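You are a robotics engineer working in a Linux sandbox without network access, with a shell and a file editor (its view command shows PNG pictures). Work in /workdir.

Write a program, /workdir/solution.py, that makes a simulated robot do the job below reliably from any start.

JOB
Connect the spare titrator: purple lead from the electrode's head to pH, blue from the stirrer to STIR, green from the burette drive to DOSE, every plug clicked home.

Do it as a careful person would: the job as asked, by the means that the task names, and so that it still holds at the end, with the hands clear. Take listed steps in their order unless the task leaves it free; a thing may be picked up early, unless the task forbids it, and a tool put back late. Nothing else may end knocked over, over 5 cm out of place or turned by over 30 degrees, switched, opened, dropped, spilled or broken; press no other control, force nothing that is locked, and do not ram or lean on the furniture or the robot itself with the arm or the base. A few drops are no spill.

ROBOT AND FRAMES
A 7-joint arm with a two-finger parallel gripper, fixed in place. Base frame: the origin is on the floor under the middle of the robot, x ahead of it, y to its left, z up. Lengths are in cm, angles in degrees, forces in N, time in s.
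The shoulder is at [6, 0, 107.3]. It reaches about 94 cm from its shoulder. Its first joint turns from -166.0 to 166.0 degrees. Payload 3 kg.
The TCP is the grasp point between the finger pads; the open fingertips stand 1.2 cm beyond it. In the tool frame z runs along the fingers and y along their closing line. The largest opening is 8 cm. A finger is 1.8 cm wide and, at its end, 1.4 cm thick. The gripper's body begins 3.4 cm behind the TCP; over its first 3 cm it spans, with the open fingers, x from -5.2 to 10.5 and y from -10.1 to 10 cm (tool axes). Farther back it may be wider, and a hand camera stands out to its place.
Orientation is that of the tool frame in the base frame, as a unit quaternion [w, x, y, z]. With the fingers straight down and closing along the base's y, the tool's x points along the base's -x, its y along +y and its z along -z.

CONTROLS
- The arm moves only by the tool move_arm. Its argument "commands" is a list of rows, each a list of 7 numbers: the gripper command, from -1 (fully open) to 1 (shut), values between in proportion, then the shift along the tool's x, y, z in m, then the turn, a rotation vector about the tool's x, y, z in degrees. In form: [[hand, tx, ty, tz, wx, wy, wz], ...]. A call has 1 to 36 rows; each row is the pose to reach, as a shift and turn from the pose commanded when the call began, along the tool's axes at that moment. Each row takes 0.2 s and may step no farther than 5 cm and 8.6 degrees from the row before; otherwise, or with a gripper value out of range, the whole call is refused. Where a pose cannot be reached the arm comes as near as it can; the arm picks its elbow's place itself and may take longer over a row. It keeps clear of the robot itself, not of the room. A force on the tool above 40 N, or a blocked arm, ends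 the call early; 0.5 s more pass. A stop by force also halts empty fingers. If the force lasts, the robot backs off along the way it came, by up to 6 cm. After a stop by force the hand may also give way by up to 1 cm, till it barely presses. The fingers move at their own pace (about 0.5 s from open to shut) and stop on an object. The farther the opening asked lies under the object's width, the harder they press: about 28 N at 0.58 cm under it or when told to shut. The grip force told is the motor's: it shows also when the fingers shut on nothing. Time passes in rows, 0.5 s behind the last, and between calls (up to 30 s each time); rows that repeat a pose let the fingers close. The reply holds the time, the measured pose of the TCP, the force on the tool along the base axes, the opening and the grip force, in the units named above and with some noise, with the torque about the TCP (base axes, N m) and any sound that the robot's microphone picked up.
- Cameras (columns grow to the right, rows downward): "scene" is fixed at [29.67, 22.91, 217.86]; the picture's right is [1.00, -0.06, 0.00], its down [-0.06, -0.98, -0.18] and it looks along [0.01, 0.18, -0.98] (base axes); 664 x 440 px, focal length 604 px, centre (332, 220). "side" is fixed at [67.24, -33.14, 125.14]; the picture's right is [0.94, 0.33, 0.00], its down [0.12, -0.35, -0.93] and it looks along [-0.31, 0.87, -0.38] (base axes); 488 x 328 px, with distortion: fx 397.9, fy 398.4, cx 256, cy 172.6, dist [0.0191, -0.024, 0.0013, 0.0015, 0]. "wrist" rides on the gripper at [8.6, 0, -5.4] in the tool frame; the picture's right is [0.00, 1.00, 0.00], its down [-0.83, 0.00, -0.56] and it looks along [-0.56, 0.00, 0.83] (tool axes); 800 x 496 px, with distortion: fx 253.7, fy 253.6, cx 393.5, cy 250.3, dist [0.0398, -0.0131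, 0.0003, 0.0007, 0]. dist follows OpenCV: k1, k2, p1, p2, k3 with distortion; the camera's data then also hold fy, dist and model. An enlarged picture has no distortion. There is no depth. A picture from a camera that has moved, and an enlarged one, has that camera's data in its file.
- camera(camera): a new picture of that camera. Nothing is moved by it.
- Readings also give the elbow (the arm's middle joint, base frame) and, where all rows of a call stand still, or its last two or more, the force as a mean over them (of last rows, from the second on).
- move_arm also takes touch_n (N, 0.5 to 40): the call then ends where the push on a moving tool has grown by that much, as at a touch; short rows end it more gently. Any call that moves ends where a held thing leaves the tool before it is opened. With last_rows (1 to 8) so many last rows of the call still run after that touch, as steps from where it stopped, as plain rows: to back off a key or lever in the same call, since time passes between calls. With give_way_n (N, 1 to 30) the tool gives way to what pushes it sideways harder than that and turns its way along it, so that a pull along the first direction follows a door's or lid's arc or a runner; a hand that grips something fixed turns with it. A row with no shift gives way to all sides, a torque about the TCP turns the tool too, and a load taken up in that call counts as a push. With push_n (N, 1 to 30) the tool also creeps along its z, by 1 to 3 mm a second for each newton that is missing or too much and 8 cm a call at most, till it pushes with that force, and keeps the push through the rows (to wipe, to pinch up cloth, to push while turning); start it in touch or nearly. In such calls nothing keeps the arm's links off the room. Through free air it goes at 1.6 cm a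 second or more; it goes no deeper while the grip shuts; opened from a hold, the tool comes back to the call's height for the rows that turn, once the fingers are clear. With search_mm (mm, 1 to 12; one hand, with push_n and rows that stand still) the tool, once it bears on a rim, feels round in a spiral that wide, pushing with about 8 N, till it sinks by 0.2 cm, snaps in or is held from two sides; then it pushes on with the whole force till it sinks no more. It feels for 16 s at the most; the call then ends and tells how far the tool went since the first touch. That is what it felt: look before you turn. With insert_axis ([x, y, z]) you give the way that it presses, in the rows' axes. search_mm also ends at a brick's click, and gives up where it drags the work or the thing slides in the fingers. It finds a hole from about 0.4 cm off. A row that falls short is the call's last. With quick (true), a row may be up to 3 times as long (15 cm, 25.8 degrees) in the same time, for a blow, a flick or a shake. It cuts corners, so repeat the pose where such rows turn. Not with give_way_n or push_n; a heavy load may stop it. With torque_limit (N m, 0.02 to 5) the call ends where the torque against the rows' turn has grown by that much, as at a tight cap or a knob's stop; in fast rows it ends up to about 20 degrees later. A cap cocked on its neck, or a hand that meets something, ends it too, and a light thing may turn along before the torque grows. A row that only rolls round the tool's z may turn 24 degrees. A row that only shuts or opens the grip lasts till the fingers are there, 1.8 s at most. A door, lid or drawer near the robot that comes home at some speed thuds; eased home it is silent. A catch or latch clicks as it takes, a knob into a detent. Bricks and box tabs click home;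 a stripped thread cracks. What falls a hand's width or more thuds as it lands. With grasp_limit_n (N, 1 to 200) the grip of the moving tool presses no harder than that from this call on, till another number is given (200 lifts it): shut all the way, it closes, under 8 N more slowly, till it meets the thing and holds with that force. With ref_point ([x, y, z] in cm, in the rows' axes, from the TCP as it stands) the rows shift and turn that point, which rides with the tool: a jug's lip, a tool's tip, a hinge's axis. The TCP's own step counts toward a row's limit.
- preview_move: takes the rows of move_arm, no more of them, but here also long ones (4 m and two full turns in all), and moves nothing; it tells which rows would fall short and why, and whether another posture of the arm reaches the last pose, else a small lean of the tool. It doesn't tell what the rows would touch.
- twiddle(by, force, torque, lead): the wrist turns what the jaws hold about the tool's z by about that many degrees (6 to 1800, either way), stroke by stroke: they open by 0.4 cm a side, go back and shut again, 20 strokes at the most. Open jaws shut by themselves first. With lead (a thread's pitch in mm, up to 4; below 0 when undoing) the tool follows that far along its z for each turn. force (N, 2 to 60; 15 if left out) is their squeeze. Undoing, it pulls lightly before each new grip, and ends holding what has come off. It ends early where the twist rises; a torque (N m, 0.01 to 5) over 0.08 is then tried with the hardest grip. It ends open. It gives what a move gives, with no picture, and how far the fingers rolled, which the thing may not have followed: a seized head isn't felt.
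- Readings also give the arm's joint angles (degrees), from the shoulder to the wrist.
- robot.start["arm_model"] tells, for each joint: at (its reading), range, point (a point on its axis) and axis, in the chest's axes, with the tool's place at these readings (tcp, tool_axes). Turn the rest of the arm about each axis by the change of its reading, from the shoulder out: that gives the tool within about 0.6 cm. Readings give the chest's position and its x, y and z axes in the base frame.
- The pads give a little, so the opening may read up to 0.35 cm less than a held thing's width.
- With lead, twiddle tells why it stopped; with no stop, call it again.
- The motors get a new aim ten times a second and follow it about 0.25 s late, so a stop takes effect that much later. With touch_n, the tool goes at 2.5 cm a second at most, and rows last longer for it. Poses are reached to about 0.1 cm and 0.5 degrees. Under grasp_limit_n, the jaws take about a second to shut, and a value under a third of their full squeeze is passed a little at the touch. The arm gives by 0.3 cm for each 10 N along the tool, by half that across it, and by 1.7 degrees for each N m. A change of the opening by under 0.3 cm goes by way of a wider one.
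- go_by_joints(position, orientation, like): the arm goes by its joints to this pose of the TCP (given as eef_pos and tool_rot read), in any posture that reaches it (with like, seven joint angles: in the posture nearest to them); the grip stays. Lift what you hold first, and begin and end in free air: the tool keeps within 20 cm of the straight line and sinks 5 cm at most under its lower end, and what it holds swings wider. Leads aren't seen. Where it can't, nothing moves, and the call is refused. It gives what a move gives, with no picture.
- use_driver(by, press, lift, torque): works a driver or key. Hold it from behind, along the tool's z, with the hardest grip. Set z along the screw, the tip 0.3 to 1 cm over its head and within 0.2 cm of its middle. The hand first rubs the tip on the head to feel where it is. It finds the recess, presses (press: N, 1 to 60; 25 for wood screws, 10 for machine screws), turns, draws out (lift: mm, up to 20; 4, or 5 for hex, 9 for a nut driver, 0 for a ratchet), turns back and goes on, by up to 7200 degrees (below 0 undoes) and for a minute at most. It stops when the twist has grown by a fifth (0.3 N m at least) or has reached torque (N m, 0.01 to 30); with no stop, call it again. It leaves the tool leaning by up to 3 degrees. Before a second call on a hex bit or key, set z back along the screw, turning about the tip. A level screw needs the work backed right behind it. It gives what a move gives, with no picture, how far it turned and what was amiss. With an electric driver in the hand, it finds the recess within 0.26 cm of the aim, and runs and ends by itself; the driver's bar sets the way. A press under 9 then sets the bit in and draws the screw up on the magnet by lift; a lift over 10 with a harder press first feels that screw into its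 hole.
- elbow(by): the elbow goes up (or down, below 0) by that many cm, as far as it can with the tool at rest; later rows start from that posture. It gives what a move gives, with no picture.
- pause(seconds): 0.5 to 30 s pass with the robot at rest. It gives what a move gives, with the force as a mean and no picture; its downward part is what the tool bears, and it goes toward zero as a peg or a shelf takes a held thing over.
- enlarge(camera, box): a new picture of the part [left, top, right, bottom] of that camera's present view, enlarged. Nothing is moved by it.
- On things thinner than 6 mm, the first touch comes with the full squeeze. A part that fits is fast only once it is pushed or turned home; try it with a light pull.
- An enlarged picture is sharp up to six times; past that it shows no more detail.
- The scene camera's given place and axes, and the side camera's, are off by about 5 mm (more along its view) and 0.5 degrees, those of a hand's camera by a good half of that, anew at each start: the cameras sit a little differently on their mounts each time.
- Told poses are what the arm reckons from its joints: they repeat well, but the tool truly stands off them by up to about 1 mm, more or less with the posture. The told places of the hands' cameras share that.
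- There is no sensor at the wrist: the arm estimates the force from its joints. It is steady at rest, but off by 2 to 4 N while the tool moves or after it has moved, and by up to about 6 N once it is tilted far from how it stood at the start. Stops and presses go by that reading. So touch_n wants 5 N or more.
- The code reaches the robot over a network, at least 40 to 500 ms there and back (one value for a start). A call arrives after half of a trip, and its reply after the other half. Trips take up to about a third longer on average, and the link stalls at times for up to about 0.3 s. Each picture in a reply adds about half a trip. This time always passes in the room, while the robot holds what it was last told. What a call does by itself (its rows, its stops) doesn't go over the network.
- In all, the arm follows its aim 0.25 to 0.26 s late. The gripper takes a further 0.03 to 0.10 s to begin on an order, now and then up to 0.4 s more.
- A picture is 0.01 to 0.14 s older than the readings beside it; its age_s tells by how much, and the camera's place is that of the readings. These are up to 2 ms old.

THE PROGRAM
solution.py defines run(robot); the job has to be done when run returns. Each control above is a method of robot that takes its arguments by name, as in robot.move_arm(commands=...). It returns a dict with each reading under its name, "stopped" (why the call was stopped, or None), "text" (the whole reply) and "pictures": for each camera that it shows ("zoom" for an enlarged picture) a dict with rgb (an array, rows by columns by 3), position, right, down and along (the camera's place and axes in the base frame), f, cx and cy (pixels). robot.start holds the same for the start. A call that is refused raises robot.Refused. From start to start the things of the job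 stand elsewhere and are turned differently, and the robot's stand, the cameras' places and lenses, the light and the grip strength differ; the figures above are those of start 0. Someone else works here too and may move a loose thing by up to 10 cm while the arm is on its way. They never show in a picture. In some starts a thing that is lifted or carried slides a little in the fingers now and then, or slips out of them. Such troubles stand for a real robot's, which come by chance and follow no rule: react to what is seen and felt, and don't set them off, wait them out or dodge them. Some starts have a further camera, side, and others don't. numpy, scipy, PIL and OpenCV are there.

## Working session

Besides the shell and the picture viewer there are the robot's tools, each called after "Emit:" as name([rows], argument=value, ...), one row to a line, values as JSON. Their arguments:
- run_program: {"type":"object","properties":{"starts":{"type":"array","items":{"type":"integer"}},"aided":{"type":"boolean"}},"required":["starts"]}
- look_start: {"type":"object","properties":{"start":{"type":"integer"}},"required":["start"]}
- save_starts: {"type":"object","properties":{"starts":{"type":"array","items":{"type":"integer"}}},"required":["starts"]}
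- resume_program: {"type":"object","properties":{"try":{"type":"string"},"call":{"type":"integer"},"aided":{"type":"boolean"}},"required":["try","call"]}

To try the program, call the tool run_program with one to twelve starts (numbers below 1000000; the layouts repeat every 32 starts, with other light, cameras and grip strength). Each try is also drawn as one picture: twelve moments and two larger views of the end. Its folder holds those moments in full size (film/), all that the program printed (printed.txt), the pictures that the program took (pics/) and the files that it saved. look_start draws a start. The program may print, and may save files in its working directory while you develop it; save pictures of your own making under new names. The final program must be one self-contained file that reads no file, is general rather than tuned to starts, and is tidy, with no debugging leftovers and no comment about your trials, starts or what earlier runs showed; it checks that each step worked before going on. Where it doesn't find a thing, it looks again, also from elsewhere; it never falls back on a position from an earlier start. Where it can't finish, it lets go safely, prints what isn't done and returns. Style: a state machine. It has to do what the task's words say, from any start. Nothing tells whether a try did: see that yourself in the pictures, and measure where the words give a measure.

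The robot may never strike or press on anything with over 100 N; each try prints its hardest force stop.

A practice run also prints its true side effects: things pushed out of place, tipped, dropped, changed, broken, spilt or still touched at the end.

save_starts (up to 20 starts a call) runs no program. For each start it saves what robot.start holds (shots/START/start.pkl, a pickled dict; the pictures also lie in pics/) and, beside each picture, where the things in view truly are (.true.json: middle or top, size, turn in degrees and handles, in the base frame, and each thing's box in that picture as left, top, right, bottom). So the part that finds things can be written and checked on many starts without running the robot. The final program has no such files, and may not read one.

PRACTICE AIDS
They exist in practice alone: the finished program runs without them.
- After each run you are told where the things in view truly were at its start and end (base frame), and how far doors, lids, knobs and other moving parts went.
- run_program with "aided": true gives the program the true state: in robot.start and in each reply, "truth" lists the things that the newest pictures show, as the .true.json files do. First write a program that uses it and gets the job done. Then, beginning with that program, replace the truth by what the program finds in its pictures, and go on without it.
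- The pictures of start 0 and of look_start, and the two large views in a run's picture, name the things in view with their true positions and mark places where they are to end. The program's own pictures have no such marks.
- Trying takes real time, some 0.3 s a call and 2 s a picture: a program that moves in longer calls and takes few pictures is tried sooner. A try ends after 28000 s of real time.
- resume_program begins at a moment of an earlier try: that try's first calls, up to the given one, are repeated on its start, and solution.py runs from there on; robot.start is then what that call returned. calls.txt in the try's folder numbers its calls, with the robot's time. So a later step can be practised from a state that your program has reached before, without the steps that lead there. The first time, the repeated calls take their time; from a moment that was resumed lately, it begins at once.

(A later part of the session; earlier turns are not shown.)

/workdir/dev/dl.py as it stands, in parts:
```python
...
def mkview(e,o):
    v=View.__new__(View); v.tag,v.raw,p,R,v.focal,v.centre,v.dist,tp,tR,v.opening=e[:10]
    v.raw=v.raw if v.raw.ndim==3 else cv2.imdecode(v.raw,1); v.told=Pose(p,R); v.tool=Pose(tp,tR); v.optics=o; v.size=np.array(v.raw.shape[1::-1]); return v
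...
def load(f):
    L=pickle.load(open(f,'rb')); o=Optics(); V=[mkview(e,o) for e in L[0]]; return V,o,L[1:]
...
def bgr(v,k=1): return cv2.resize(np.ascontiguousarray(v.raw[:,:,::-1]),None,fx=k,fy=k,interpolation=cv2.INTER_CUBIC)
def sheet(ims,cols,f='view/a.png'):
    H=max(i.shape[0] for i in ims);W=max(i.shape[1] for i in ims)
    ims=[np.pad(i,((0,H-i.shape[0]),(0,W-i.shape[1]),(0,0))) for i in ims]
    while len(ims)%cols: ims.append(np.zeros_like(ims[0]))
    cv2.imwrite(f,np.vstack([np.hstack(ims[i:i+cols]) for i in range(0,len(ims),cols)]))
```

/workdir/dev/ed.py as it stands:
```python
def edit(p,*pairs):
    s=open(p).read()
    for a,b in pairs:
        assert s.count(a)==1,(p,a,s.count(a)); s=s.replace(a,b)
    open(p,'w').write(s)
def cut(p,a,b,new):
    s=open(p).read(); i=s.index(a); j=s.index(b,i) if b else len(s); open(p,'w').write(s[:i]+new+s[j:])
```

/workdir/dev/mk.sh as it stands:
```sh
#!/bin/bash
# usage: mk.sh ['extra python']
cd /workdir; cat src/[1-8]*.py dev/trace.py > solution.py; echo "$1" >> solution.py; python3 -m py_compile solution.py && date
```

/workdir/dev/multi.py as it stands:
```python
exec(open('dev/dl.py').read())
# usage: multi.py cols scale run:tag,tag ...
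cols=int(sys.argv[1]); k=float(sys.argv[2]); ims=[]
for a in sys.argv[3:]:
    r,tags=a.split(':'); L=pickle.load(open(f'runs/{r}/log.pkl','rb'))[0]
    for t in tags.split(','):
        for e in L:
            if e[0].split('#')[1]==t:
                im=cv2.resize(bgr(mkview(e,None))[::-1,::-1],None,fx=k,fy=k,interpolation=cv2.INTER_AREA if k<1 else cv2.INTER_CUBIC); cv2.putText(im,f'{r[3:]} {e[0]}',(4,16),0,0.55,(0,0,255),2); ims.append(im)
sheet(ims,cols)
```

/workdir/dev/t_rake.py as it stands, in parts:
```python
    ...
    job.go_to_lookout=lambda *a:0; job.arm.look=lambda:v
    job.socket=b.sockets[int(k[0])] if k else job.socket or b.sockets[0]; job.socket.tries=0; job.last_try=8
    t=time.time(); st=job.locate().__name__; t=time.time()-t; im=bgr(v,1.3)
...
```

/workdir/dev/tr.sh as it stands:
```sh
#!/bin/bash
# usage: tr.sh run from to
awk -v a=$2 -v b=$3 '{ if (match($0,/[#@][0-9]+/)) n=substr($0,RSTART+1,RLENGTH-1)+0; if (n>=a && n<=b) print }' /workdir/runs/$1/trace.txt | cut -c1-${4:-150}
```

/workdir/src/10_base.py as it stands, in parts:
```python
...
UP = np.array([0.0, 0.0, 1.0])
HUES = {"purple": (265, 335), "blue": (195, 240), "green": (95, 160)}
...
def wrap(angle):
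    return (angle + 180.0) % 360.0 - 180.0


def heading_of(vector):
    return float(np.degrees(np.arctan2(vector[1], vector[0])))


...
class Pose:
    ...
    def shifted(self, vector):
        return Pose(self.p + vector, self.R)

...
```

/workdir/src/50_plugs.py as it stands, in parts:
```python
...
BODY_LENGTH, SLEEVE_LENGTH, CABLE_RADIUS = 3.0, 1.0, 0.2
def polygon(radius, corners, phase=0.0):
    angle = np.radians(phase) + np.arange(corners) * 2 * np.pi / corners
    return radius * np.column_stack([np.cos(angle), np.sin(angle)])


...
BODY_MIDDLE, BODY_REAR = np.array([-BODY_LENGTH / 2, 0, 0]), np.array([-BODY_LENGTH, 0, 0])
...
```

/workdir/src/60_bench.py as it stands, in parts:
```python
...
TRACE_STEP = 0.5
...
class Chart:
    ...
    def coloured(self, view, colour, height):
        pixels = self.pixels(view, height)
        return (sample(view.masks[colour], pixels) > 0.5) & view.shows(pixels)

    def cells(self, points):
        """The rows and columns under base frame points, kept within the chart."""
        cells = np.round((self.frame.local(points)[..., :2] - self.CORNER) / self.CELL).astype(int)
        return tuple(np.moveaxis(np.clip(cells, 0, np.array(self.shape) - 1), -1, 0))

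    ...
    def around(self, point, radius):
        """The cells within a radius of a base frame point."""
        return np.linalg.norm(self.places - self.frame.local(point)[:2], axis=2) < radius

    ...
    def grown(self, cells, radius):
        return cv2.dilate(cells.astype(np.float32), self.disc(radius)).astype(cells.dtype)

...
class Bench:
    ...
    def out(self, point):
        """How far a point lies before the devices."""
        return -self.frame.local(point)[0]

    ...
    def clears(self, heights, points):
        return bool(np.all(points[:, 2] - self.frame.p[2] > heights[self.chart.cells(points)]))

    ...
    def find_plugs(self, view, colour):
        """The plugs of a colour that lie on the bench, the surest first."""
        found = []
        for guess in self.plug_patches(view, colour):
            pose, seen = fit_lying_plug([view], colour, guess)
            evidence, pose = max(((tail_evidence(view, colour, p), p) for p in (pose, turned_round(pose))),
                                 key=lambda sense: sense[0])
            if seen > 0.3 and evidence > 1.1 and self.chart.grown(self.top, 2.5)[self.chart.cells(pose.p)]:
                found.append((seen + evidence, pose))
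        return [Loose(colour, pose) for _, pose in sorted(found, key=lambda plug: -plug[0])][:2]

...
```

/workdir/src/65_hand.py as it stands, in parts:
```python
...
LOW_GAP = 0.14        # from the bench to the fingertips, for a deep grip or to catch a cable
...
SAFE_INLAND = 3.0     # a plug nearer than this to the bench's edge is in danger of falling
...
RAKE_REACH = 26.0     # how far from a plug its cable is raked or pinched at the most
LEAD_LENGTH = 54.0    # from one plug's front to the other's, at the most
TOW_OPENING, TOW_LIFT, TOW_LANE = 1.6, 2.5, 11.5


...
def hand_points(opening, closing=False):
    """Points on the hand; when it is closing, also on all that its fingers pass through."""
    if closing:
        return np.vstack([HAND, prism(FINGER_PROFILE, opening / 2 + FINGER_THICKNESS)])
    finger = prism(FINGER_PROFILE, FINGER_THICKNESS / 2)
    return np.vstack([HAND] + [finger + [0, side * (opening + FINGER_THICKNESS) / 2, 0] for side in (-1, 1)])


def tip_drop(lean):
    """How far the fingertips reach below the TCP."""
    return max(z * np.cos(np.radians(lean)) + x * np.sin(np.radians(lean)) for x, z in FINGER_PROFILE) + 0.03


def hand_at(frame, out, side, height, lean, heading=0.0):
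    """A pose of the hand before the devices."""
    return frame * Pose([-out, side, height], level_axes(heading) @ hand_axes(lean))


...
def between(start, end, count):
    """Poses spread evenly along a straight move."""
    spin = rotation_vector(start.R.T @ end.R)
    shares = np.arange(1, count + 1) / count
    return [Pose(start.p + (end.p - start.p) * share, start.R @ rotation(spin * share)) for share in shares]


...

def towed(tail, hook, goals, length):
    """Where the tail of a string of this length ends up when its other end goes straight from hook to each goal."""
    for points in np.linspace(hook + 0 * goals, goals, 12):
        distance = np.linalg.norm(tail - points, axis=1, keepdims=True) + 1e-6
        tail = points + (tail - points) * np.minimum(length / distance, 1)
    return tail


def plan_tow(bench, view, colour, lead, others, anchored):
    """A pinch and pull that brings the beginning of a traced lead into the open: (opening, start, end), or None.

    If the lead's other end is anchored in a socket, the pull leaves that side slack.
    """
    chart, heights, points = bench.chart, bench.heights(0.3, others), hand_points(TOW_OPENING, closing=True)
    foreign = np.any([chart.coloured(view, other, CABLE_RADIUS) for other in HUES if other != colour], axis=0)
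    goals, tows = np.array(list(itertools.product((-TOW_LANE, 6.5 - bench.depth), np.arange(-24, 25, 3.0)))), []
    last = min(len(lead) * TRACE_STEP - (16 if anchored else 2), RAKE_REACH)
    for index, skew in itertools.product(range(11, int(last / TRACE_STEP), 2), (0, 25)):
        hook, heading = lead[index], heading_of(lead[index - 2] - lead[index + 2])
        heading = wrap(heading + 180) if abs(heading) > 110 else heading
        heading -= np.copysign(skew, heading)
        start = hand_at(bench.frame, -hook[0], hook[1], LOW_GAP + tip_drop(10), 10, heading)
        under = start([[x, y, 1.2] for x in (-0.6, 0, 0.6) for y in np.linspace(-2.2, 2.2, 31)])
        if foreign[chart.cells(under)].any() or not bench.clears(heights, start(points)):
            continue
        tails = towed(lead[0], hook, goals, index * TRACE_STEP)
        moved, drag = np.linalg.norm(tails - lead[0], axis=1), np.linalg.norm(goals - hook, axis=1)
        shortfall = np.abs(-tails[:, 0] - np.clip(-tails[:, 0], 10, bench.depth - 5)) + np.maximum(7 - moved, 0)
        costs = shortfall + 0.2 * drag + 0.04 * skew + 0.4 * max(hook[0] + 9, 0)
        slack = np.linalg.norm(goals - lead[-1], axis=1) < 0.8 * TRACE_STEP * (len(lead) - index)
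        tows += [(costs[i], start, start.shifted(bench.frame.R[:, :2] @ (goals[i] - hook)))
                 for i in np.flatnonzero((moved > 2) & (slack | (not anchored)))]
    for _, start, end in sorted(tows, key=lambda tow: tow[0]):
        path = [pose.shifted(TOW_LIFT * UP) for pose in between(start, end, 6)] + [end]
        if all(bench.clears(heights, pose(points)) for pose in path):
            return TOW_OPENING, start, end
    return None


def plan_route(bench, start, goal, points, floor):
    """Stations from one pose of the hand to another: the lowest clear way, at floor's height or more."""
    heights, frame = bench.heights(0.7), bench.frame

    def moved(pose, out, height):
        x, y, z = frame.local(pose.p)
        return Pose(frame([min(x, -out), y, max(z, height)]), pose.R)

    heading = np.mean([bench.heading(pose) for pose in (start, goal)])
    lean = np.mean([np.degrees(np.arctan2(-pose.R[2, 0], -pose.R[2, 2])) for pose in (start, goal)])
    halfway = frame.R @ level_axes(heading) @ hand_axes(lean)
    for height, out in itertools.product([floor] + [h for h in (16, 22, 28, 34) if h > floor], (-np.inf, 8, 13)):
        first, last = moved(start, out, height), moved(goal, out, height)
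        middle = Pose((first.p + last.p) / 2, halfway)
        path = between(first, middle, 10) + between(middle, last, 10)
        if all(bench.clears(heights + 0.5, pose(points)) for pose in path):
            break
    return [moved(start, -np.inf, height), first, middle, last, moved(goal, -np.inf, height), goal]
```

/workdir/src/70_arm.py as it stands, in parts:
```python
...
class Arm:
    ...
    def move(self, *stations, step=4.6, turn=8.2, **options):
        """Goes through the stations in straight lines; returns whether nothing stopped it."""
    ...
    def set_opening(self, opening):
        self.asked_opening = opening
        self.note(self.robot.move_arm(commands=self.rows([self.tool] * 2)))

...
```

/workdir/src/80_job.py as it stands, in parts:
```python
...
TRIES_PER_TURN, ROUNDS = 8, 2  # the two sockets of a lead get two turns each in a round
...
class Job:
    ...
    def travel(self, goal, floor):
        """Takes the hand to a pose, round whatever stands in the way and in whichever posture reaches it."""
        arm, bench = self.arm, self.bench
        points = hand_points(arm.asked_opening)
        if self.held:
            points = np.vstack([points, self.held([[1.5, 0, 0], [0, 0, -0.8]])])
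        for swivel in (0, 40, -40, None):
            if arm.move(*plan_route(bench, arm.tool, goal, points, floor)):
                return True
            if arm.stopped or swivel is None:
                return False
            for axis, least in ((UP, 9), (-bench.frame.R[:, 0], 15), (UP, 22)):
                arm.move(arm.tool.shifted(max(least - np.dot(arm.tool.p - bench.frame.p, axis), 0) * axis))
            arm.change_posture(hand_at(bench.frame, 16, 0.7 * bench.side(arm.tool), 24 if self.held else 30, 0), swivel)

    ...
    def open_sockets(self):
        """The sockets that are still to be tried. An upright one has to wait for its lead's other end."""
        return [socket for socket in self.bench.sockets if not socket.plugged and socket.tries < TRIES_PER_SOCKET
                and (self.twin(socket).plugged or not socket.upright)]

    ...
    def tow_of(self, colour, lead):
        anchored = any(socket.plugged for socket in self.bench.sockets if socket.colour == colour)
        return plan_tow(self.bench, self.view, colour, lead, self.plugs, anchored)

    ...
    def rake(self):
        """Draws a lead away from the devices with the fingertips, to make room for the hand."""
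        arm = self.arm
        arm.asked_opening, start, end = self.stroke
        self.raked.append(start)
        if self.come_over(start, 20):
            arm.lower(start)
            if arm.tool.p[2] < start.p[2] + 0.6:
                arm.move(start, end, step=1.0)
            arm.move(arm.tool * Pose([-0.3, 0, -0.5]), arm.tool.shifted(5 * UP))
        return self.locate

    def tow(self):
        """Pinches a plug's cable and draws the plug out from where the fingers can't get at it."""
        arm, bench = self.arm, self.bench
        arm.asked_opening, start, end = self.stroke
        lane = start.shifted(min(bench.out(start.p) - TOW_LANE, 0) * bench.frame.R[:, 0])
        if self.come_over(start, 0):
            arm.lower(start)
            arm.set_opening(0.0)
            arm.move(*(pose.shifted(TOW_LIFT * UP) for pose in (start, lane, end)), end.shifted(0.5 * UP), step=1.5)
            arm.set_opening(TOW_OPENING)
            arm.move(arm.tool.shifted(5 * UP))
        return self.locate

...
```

Emit:
resume_program(try="031_start78", call=74)

```text
start 78: the program ran to its end; ended at 318 s after 176 calls; force stops 0; side effects: leads greena on the floor; leads greenb on the floor; leads bluea on the floor; leads blueb on the floor; picture: runs/033_start78/film.png
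truly, at the start (base frame, cm): green lead middle [44.5, 5.8, 74.3]; green plug middle [42.3, 27.8, 74.6], turned 16.0 degrees; green plug middle [42.7, -16.5, 74.6], turned 174.0 degrees; blue lead middle [48.6, 22.0, 74.4]; blue plug middle [48.9, 44.4, 74.7], turned 9.0 degrees; blue plug middle [46.5, -0.5, 74.7], turned -178.0 degrees; purple lead middle [51.7, 13.8, 74.3]; purple plug middle [46.1, 37.6, 74.7], turned 15.0 degrees; purple plug middle [56.3, -10.2, 74.7], turned -168.0 degrees; tin middle [55.8, -33.0, 74.8], turned -75.0 degrees; green case middle [47.3, -33.0, 74.8], turned -96.0 degrees
truly, at the end (base frame, cm): green lead middle [33.8, -14.6, 0.3]; green plug middle [38.5, -36.5, 0.6], turned 177.0 degrees; green plug middle [27.6, 6.9, 0.6], turned 15.0 degrees; blue lead middle [53.7, -13.5, 0.4]; blue plug middle [51.9, -7.3, 1.2], turned 172.0 degrees; blue plug middle [42.0, -8.0, 0.8], turned -89.0 degrees; purple lead middle [59.8, 27.3, 85.2]; purple plug middle [65.8, 33.5, 94.5], turned -155.0 degrees; purple plug middle [58.8, 16.0, 79.0], turned -90.0 degrees; green case middle [47.3, -33.0, 74.8], turned -96.0 degrees; tin middle [55.8, -33.0, 74.8], turned -75.0 degrees
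truly, parts that move: mailer left inner wall turns from 90 (shut) to 0 (open) degrees: 0 at the start, 0 to 0 on the way, 0 at the end; mailer left wall top turns from 90 (shut) to 0 (open) degrees: 0 at the start, 0 to 0 on the way, 0 at the end; mailer left outer wall turns from 90 (shut) to 0 (open) degrees: 0 at the start, 0 to 0 on the way, 0 at the end
Not done: the blue lead isn't home in the stirrer.
Not done: the blue lead isn't home in STIR.
Not done: the green lead isn't home in the burette drive.
Not done: the green lead isn't home in DOSE.
| rrer@74 loc tow@78(thud, thud, thud) loc(thud, thud) | STIR@95 loc | rrer@105 loc | STIR@115 loc | rive@125 loc | DOSE@135 loc | rive@145 loc | DOSE@155 loc ins che che ins | rrer@169 loc | STIR@179 loc | rrer@189 loc | STIR@199 loc | rive@209 loc | DOSE@219 loc | rive@229 loc | DOSE@239 loc ins fin cpu 32 MB 249 plugged [1, 1, 0, 0, 0, 0]
```

```bash
cd /workdir; dev/tr.sh 033_start78 74 88 110; ls runs/033_start78/film; python3 - <<'EOF'
exec(open('dev/dl.py').read())
ims=[]
for r,cs in (('033_start78',(78,87)),('032_start70',(126,143,160))):
    L=pickle.load(open(f'runs/{r}/log.pkl','rb'))[0]
    for e in L:
        if int(e[0].split('#')[1]) in cs: ims.append(cv2.resize(bgr(mkview(e,None))[::-1,::-1],None,fx=.6,fy=.6,interpolation=cv2.INTER_AREA))
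sheet(ims,3)
EOF
dev/tr.sh 032_start70 124 160 110 | grep -v " move [0-9]* .* z2[67]"
```

```text
choose @74 the electrode's head 
locate @74 the stirrer 
   #75 t104 move 2 u14.08 v10.05 z27.02 h-0 F [0, 0, -2] w 2.76 [31, -3, -1, 131, 0, 51, 30]   
     plan_tow blue from [ 7.8 11.9] len 48.5 -> u16.14 v5.89 z1.46 h-20 => u-21.00 v14.95 z1.46 h-20
   #77 t105 move 2 u8.99 v9.94 z27.02 h-0 F [-1, 1, -2] w 2.76 [28, -6, -4, 135, -1, 51, 25]   
     plan_rake plug u12.03 v-7.33 z0.65 h-7 -> NONE
     plan_rake plug u12.03 v-7.33 z0.65 h-7 -> NONE
     plan_tow blue from [ 7.3 12. ] len 49.0 -> u16.95 v6.11 z1.46 h-19 => u-21.00 v14.95 z1.46 h-19
tow @78 the stirrer 
   #79 t109 move 6 u16.83 v7.10 z4.05 h-19 F [0, 0, -2] w 1.56 [40, 30, -9, 130, -15, 15, 66]   
   #80 t109 move 1 u16.95 v6.17 z2.58 h-19 F [-1, -1, 0] w 1.56 [38, 33, -8, 127, -14, 14, 64]   
   #81 t111 move 7 u16.90 v6.04 z1.46 h-19 F [0, -1, -1] w 1.56 [39, 34, -8, 127, -14, 13, 65]   
   #82 t113 move 2 u16.90 v6.03 z1.48 h-19 F [0, -1, -1] w 0.23 [39, 34, -8, 127, -14, 13, 65]   
   #83 t120 move 34 u-20.97 v14.94 z2.02 h-19 F [-1, 0, 0] w 0.23 [-7, 23, -14, 155, -32, -10, 33] thud, thud,
   #84 t121 move 2 u-20.97 v14.95 z2.01 h-19 F [0, 1, 0] w 1.63 [-7, 23, -14, 155, -32, -10, 33]   
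   #85 t122 move 2 u-20.97 v14.96 z6.97 h-19 F [1, 0, -3] w 1.63 [-20, 12, 0, 158, -31, 0, 30]   
locate @85 the stirrer 
   #86 t124 move 8 u-14.05 v9.94 z27.09 h-0 F [0, 0, -2] w 1.63 [-23, -14, 18, 143, 6, 51, -8] thud, thud  
   #88 t126 move 2 u-8.94 v9.90 z26.98 h-0 F [-1, -1, -1] w 1.63 [-20, -14, 22, 143, 7, 51, -2]   
00_0s.png
01_20s.png
02_43s.png
03_60s.png
04_77s.png
05_100s.png
06_128s.png
07_159s.png
08_187s.png
09_224s.png
10_281s.png
11_318s.png
choose @124 the burette drive 
locate @124 DOSE 
     plan_tow green from [-16.5  15.1] len 51.5 -> u1.68 v15.79 z1.46 h89 => u-6.00 v14.95 z1.46 h89
     plan_tow green from [-16.5  15.1] len 52.0 -> u1.61 v15.80 z1.46 h89 => u-6.00 v14.95 z1.46 h89
     plan_tow green from [-16.5  14.6] len 53.5 -> u1.09 v15.76 z1.46 h86 => u-6.00 v14.95 z1.46 h86
tow @134 DOSE 
   #135 t207 move 12 u1.05 v16.64 z3.92 h87 F [2, -1, -1] w 1.62 [0, 45, 46, 124, -44, 30, -55]   
   #136 t208 move 1 u1.16 v15.83 z2.61 h86 F [0, -1, 0] w 1.62 [2, 47, 44, 122, -46, 29, -54]   
   #137 t210 move 7 u1.12 v15.70 z1.54 h87 F [1, 0, 0] w 1.62 [3, 48, 43, 121, -46, 29, -54]   
   #138 t211 move 2 u1.12 v15.70 z1.55 h87 F [1, 1, 0] w 0.29 [3, 48, 43, 121, -46, 29, -54]   
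   #139 t214 move 9 u-6.04 v15.07 z1.92 h86 F [0, -1, 0] w 0.29 [-4, 48, 43, 120, -44, 31, -63]   
   #140 t215 move 2 u-6.04 v14.96 z1.92 h86 F [1, -1, -1] w 1.59 [-4, 48, 43, 120, -44, 31, -63]   
   #141 t216 move 2 u-6.02 v15.08 z6.94 h86 F [3, 0, 0] w 1.59 [-10, 44, 50, 122, -41, 36, -64]   
locate @141 DOSE 
     plan_tow green from [-15.7   7.5] len 51.0 -> u1.28 v17.40 z1.46 h72 => u-6.00 v14.95 z1.46 h72
     plan_tow green from [-15.7   6.9] len 51.5 -> u1.65 v17.19 z1.46 h70 => u-6.00 v14.95 z1.46 h70
     plan_rake plug u-43.82 v10.86 z0.65 h84 -> NONE
     plan_rake plug u-43.82 v10.86 z0.65 h84 -> NONE
     plan_tow green from [-10.9 -43.8] len 54.0 -> NONE
tow @151 DOSE 
   #152 t236 move 10 u1.67 v18.15 z3.96 h70 F [0, -1, 0] w 1.59 [-4, 46, 49, 127, -55, 28, -30]   
   #153 t237 move 1 u1.64 v17.14 z2.65 h69 F [2, -1, 0] w 1.59 [-2, 48, 46, 125, -56, 27, -29]   
   #154 t240 move 7 u1.63 v17.23 z1.49 h70 F [1, 1, 0] w 1.59 [0, 49, 45, 124, -57, 27, -29]   
   #155 t241 move 2 u1.59 v17.21 z1.48 h70 F [1, 1, 0] w 0.3 [-1, 49, 45, 124, -57, 27, -29]   
   #156 t244 move 10 u-5.98 v14.98 z1.97 h70 F [1, -1, 1] w 0.3 [-8, 51, 46, 120, -54, 31, -40]   
   #157 t245 move 2 u-5.97 v14.99 z1.98 h70 F [1, -1, 1] w 1.6 [-8, 51, 46, 120, -54, 31, -40]   
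   #158 t246 move 2 u-6.03 v15.03 z6.92 h70 F [1, -2, -1] w 1.6 [-13, 45, 53, 123, -49, 34, -42]   
locate @158 DOSE 
measure @160 DOSE green u-0.84 v11.54 z0.65 h43
```

View /workdir/view/a.png

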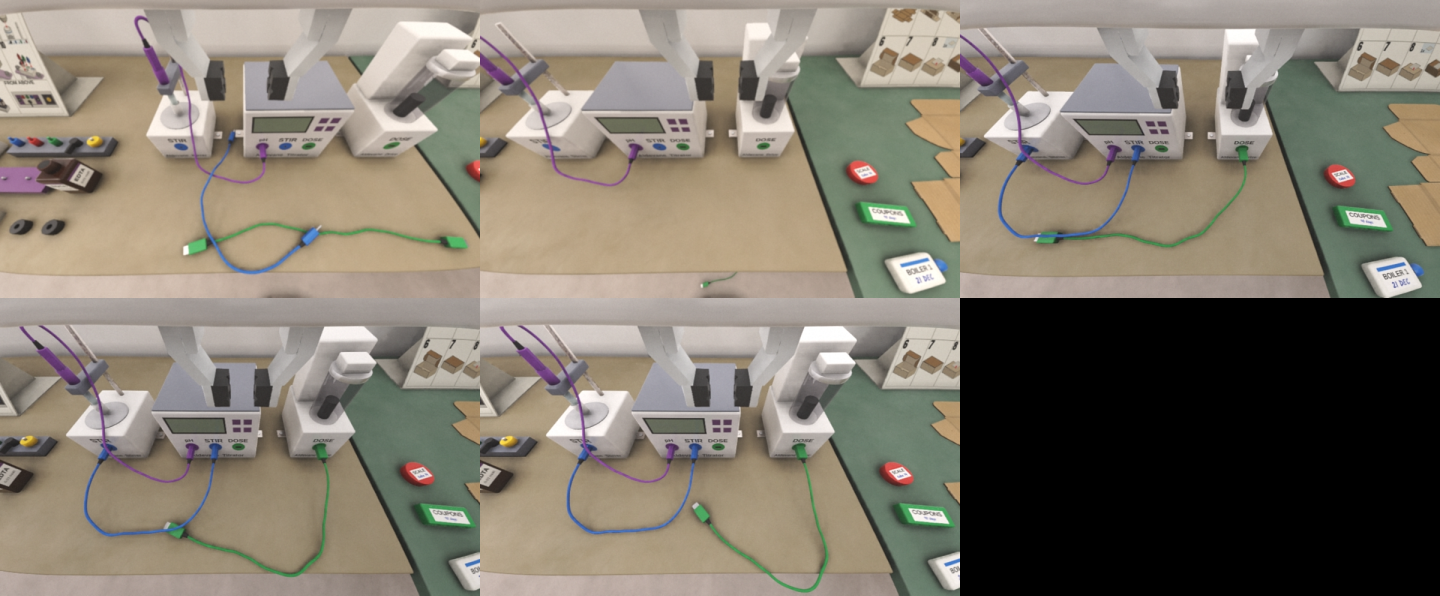

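```bash
cd /workdir; cat > /tmp/e5.py <<'EOF'
exec(open('dev/ed.py').read())
edit('src/65_hand.py',
("TOW_OPENING, TOW_LIFT, TOW_LANE = 1.6, 2.5, 11.5\n","TOW_OPENING, TOW_LIFT, TOW_LENGTH = 1.6, 1.5, 8.0\n"))
cut('src/65_hand.py','def towed(','def plan_route(','''def plan_tow(bench, view, colour, lead, others, anchored):
    """A pinch and short pull that draws the beginning of a traced lead toward the open: (opening, start, end), or None.

    The rest of the lead is left slack if it is anchored in a socket, and else isn't pushed toward the bench's edge.
    """
    chart, heights, points = bench.chart, bench.heights(0.3, others), hand_points(TOW_OPENING, closing=True)
    foreign = np.any([chart.coloured(view, other, CABLE_RADIUS) for other in HUES if other != colour], axis=0)
    inland = lambda places: bench.inland[chart.cells(bench.frame(np.column_stack([places, 0 * places[:, 0]])))].min()
    last, tows = min(len(lead) * TRACE_STEP - (16 if anchored else 2), RAKE_REACH), []
    for index, skew in itertools.product(range(11, int(last / TRACE_STEP), 2), (0, 25)):
        hook, rest, heading = lead[index], lead[index:], heading_of(lead[index - 2] - lead[index + 2])
        heading = wrap(heading + 180) if abs(heading) > 110 else heading
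        heading -= np.copysign(skew, heading)
        start = hand_at(bench.frame, -hook[0], hook[1], LOW_GAP + tip_drop(10), 10, heading)
        under = start([[x, y, 1.2] for x in (-0.6, 0, 0.6) for y in np.linspace(-2.2, 2.2, 31)])
        if foreign[chart.cells(under)].any() or not bench.clears(heights, start(points)):
            continue
        for pull in polygon(TOW_LENGTH, 24):
            goal = hook + pull
            drawn = np.linalg.norm(goal - lead[0]) - TRACE_STEP * index
            if anchored:
                safe = np.linalg.norm(goal - rest[-1]) < 0.8 * TRACE_STEP * len(rest)
            else:
                safe = inland(rest + pull) >= np.clip(inland(rest), 1.5, SAFE_INLAND)
            if safe and drawn > 2 and 9 < -goal[0] < bench.depth - 5:
                cost = 0.4 * abs(goal[0] + 13) + 0.05 * index + 0.04 * skew - drawn
                tows.append((cost, start, start.shifted(bench.frame.R[:, :2] @ pull)))
    for _, start, end in sorted(tows, key=lambda tow: tow[0]):
        if all(bench.clears(heights, pose(points)) for pose in (end, between(start, end, 2)[0].shifted(TOW_LIFT * UP))):
            return TOW_OPENING, start, end
    return None


''')
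edit('src/80_job.py',
("""        anchored = any(socket.plugged for socket in self.bench.sockets if socket.colour == colour)
""",'''        """How to tow a traced lead, or None; also while the lead in hand can still be anchored by its other end."""
        twin = self.twin(self.socket)
        if twin in self.open_sockets() and twin.tries < TRIES_PER_TURN:
            return None
        anchored = any(socket.plugged for socket in self.bench.sockets if socket.colour == colour)
'''),
("""        arm, bench = self.arm, self.bench
        arm.asked_opening, start, end = self.stroke
        lane = start.shifted(min(bench.out(start.p) - TOW_LANE, 0) * bench.frame.R[:, 0])
""","""        arm = self.arm
        arm.asked_opening, start, end = self.stroke
"""),
("arm.move(*(pose.shifted(TOW_LIFT * UP) for pose in (start, lane, end)), end.shifted(0.5 * UP), step=1.5)","arm.move(start.shifted(TOW_LIFT * UP), end.shifted(TOW_LIFT * UP), end.shifted(0.5 * UP), step=1.0)"))
edit('src/60_bench.py',
("""            if seen > 0.3 and evidence > 1.1 and self.chart.grown(self.top, 2.5)[self.chart.cells(pose.p)]:
""","""            on_bench = (self.top & self.ever_bare)[self.chart.around(pose(BODY_MIDDLE), 3.5)].mean() > 0.12
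            if seen > 0.3 and evidence > 1.1 and on_bench:
"""))
edit('dev/t_rake.py',("job.last_try=8","job.last_try=8; job.twin(job.socket).tries=int(k[2]) if k[2:] else 0"))
EOF
python3 /tmp/e5.py; awk 'length>120{print FILENAME": "FNR": "length}' src/*.py; python3 dev/t_rake.py 031_start70:126:5 032_start70:143:5 032_start70:149:5 031_start78:78:2 031_start78:78:2:0:8 031_start78:121:3:2 031_start78:144:3:2 028_start52:58:0  031_start73:60:1 031_start75:94:2:2:8; dev/mk.sh "RESUME=('031_start78',74)"
```

```text
031_start70:126:5 tow None None u2.7 v15.8 h92 => u-5.0 v13.7 h92 2.6s
032_start70:143:5 tow None None u2.2 v17.1 h70 => u-4.7 v13.1 h70 2.3s
032_start70:149:5 tow None None u2.8 v17.0 h70 => u-4.1 v13.0 h70 2.7s
031_start78:78:2 choose blue u11.9 v-7.4 h-10  3.4s
031_start78:78:2:0:8 choose blue u11.9 v-7.4 h-10  3.3s
031_start78:121:3:2 tow blue u10.0 v-0.5 h-55 u26.1 v5.5 h-28 => u30.1 v12.5 h-28 0.4s
031_start78:144:3:2 tow blue u9.7 v3.2 h-73 u24.6 v7.0 h-33 => u30.3 v12.7 h-33 0.4s
028_start52:58:0 tow green u-26.0 v15.8 h-80 u-2.7 v17.6 h-90 => u4.2 v13.6 h-90 1.5s
031_start73:60:1 tow purple u-29.9 v8.9 h-29 u-25.1 v17.1 h-40 => u-17.4 v15.1 h-40 1.0s
031_start75:94:2:2:8 tow blue u31.7 v1.8 h40 u20.5 v10.6 h61 => u12.8 v12.7 h61 0.6s
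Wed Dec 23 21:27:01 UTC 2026
```

Emit:
resume_program(try="031_start78", call=74)

```text
start 78: the program ran to its end; ended at 336 s after 175 calls; force stops 0; side effects: none; picture: runs/034_start78/film.png
truly, at the start (base frame, cm): green lead middle [44.5, 5.8, 74.3]; green plug middle [42.3, 27.8, 74.6], turned 16.0 degrees; green plug middle [42.7, -16.5, 74.6], turned 174.0 degrees; blue lead middle [48.6, 22.0, 74.4]; blue plug middle [48.9, 44.4, 74.7], turned 9.0 degrees; blue plug middle [46.5, -0.5, 74.7], turned -178.0 degrees; purple lead middle [51.7, 13.8, 74.3]; purple plug middle [46.1, 37.6, 74.7], turned 15.0 degrees; purple plug middle [56.3, -10.2, 74.7], turned -168.0 degrees; tin middle [55.8, -33.0, 74.8], turned -75.0 degrees; green case middle [47.3, -33.0, 74.8], turned -96.0 degrees
truly, at the end (base frame, cm): green lead middle [47.4, -2.9, 76.4]; green plug middle [58.7, 6.0, 78.9], turned -90.0 degrees; green plug middle [58.7, -11.5, 79.0], turned -90.0 degrees; blue lead middle [48.5, 23.1, 77.4]; blue plug middle [59.0, 33.5, 79.0], turned 89.0 degrees; blue plug middle [58.9, 11.0, 79.0], turned 90.0 degrees; purple lead middle [59.4, 27.6, 84.9]; purple plug middle [65.8, 33.5, 94.5], turned -155.0 degrees; purple plug middle [58.8, 16.0, 79.0], turned -90.0 degrees; green case middle [47.3, -33.0, 74.8], turned -96.0 degrees; tin middle [55.8, -33.0, 74.8], turned -75.0 degrees
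truly, parts that move: mailer left inner wall turns from 90 (shut) to 0 (open) degrees: 0 at the start, 0 to 0 on the way, 0 at the end; mailer left wall top turns from 90 (shut) to 0 (open) degrees: 0 at the start, 0 to 0 on the way, 0 at the end; mailer left outer wall turns from 90 (shut) to 0 (open) degrees: 0 at the start, 0 to 0 on the way, 0 at the end; mailer left front ear turns from 90 (shut) to 0 (open) degrees: -0 at the start, -0 to -0 on the way, -0 at the end; mailer left back ear turns from 90 (shut) to 0 (open) degrees: 0 at the start, 0 to 0 on the way, 0 at the end
| rrer@74 loc | STIR@84 loc mea gra car aim putb@96 layb@96 OK | rrer@121 rakb@129 rakb@138 loc tow@151 loc tow@160 loc(thud) mea gra car aim INS rel che | rive@193 OK | DOSE@215 OK END cpu 19 MB 263 plugged [1, 1, 1, 1, 1, 1]
```

```bash
cd /workdir; dev/tr.sh 034_start78 84 104 100 | grep -v refit | cut -c1-90; dev/tr.sh 034_start78 151 174 130;  python3 dev/multi.py 3 0.55 034_start78:123,129,138,145,151,160,169,171,173
```

```text
choose @84 the stirrer 
locate @84 STIR 
   #85 t114 move 4 u-13.92 v10.02 z27.02 h-0 F [0, -1, 0] w 2.76 [14, -14, -18, 143, -6, 5
measure @86 STIR blue u-3.59 v15.51 z0.65 h-51
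   #87 t117 move 9 u-2.36 v16.49 z19.72 h-51 F [0, 0, -1] w 1.86 [11, -15, 3, 158, -6, 35,
     fit_lying_plug u-3.84 v15.48 z0.65 h-53 dip -0.1 seen 0.53
grasp @88 STIR 
   #89 t121 move 4 u-1.79 v18.05 z4.27 h-53 F [0, -1, 0] w 1.86 [-71, -55, 124, 153, 78, 1
     fit_lying_plug u-3.80 v15.63 z1.15 h-54 dip -10.2 seen 0.94
   #91 t122 move 1 u-1.80 v17.05 z2.99 h-53 F [-1, 0, -3] w 1.86 [-75, -57, 126, 151, 80, 
   #92 t124 move 7 u-1.66 v16.98 z1.82 h-54 F [0, 1, -2] w 1.86 [-77, -58, 128, 149, 82, 1
   #93 t126 move 2 u-1.66 v16.98 z1.82 h-54 F [0, 0, -2] w 1.27 [-77, -58, 128, 149, 82, 1
carry @93 STIR 
   #94 t130 move 14 u-0.05 v5.00 z10.22 h0 F [0, -1, 0] w 1.27 [-143, -20, 160, 151, 9, -1
aim @94 STIR 
     fit_held_plug [0.12, 0.03, 0.55] [-0.0, -9.7, 0.9]
put_down @96 STIR 
lay_down @96 STIR 
     plan_spot blue u-0.00 v4.50 z0.65 h0 -> u-0.00 v4.50 z0.65 h0
   #97 t133 move 4 u0.13 v7.13 z3.81 h-1 F [-1, -1, 0] w 1.27 [-147, -28, 159, 148, -17, -
   #98 t134 move 1 u-0.01 v7.10 z3.09 h-1 F [0, -1, -1] w 1.27 [-147, -29, 160, 147, -17, 
   #99 t136 move 7 u-0.04 v7.07 z1.78 h-1 F [0, -1, -3] w 1.27 [-145, -33, 155, 145, -28, 
   #100 t137 move 2 u-0.04 v7.08 z1.78 h-1 F [0, -1, -2] w 2.76 [-145, -33, 155, 145, -28,
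   #101 t138 move 4 u0.00 v7.09 z6.79 h-1 F [1, -1, -2] w 2.76 [-146, -22, 155, 148, -30, 
locate @101 STIR 
   #102 t141 move 8 u0.07 v9.98 z27.10 h0 F [0, 0, -2] w 2.76 [-118, 16, 133, 140, -15, 52
measure @103 STIR blue u-1.29 v4.70 z0.65 h-24
   #104 t143 move 5 u-0.74 v5.99 z19.61 h-17 F [-1, 0, -1] w 2.16 [-115, -2, 128, 141, -2,
     fit_lying_plug u-1.28 v4.72 z0.65 h-25 dip 0.0 seen 0.96
tow @151 the stirrer 
   #152 t205 move 8 u17.01 v8.73 z3.79 h-18 F [1, -1, 0] w 1.61 [9, 31, 19, 129, -50, 22, 90]   
   #153 t206 move 1 u17.01 v7.45 z2.70 h-18 F [0, -1, -1] w 1.61 [10, 34, 18, 126, -50, 22, 89]   
   #154 t208 move 7 u17.10 v7.65 z1.63 h-18 F [0, -2, 4] w 1.61 [12, 35, 16, 126, -52, 20, 92]   
   #155 t209 move 2 u17.10 v7.64 z1.63 h-18 F [0, -2, 5] w 0.0 [12, 35, 16, 126, -52, 20, 92]   
   #156 t212 move 11 u22.66 v13.26 z1.78 h-18 F [0, -1, -1] w 0.0 [19, 33, 17, 128, -52, 22, 100]   
   #157 t213 move 2 u22.66 v13.25 z1.78 h-18 F [0, -1, -1] w 1.61 [19, 33, 17, 128, -52, 22, 100]   
   #158 t214 move 2 u22.61 v13.26 z6.79 h-18 F [0, -1, -2] w 1.61 [15, 26, 22, 131, -45, 25, 94]   
locate @158 the stirrer 
   #159 t216 move 8 u14.00 v10.05 z27.05 h0 F [0, -1, -2] w 1.61 [1, -3, 28, 131, 2, 52, 28]   
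     plan_tow blue from [ 0.8 12.5] len 54.0 -> u15.43 v7.15 z1.46 h-18 => u21.08 v12.81 z1.46 h-18
tow @160 the stirrer 
   #161 t219 move 6 u15.41 v8.05 z3.91 h-18 F [0, 0, -1] w 1.61 [17, 29, 10, 131, -42, 18, 84]   
   #162 t219 move 1 u15.39 v7.20 z2.61 h-18 F [-1, 0, -1] w 1.61 [17, 32, 10, 128, -42, 18, 83]   
   #163 t221 move 7 u15.39 v7.12 z1.52 h-18 F [0, -1, -1] w 1.61 [18, 33, 8, 128, -44, 16, 84]   
   #164 t222 move 2 u15.39 v7.12 z1.53 h-18 F [0, -1, -1] w 0.28 [18, 33, 8, 128, -44, 16, 84]   
   #165 t225 move 11 u21.07 v12.77 z1.93 h-18 F [-2, 0, -1] w 0.28 [27, 31, 8, 130, -45, 17, 94]   
   #166 t227 move 2 u21.06 v12.78 z1.92 h-18 F [-2, -1, -1] w 1.59 [27, 31, 8, 130, -45, 17, 94]   
   #167 t228 move 2 u21.06 v12.84 z6.85 h-18 F [-1, 0, -2] w 1.59 [23, 24, 13, 133, -38, 22, 88]   
locate @167 the stirrer 
   #168 t230 move 8 u14.06 v10.04 z27.04 h-0 F [0, 0, -2] w 1.59 [12, -3, 17, 131, 1, 52, 29]   
     plan_tow blue from [ 23.  -22.8] len 54.0 -> NONE
   #170 t231 move 2 u8.99 v9.94 z27.07 h-0 F [1, 0, -2] w 1.59 [10, -6, 14, 135, 2, 51, 23]   
     plan_tow blue from [ 15.7 -22.7] len 54.0 -> u-19.14 v5.32 z1.46 h-29 => u-17.07 v13.05 z1.46 h-29
   #172 t234 move 6 u27.92 v10.05 z26.67 h0 F [1, -5, -1] w 1.66 [20, 12, 23, 114, -6, 55, 45]   
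   #174 t237 move 10 u-8.86 v9.99 z27.21 h0 F [0, 0, -2] w 1.59 [1, -14, 2, 143, 1, 50, 2] thud  
```

View /workdir/view/a.png

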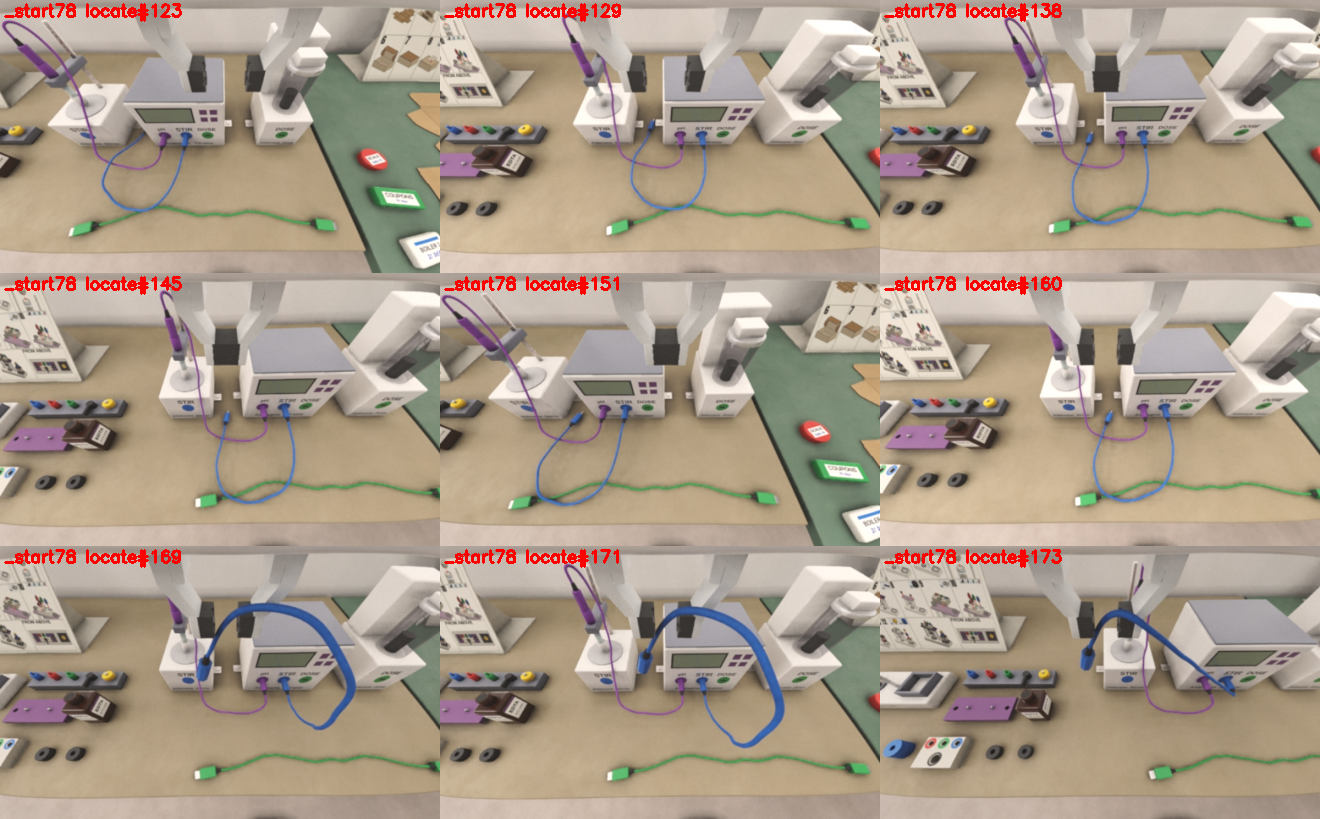

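```bash
cd /workdir; cat > /tmp/e6.py <<'EOF'
exec(open('dev/ed.py').read())
edit('src/65_hand.py',
("TOW_OPENING, TOW_LIFT, TOW_LENGTH = 1.6, 1.5, 8.0\n","TOW_OPENING, TOW_LIFT, TOW_LENGTH = 1.6, 1.5, 8.0\nTOW_RELEASE = 5.0     # wide enough for a cable not to stay on a pad\n"),
("""        if all(bench.clears(heights, pose(points)) for pose in (end, between(start, end, 2)[0].shifted(TOW_LIFT * UP))):
""","""        halfway = between(start, end, 2)[0].shifted(TOW_LIFT * UP)
        if bench.clears(heights, np.vstack([halfway(points), end(hand_points(TOW_RELEASE, closing=True))])):
"""))
edit('src/80_job.py',("arm.set_opening(TOW_OPENING)","arm.set_opening(TOW_RELEASE)"))
EOF
python3 /tmp/e6.py; python3 dev/t_rake.py 031_start70:126:5 032_start70:143:5 028_start52:58:0  031_start73:60:1 034_start78:160:2; dev/mk.sh
```

```text
031_start70:126:5 tow None None u2.7 v15.8 h92 => u-5.0 v13.7 h92 2.0s
032_start70:143:5 tow None None u2.2 v17.1 h70 => u-4.7 v13.1 h70 1.7s
028_start52:58:0 tow green u-26.0 v15.8 h-80 u-2.7 v17.6 h-90 => u4.2 v13.6 h-90 1.1s
031_start73:60:1 tow purple u-29.9 v8.9 h-29 u-25.1 v17.1 h-40 => u-17.4 v15.1 h-40 0.8s
034_start78:160:2 rake blue u12.5 v-0.8 h-23 op 0.0 u15.0 v11.5 h0 => u15.0 v14.5 h0 0.3s
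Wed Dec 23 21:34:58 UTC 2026
```

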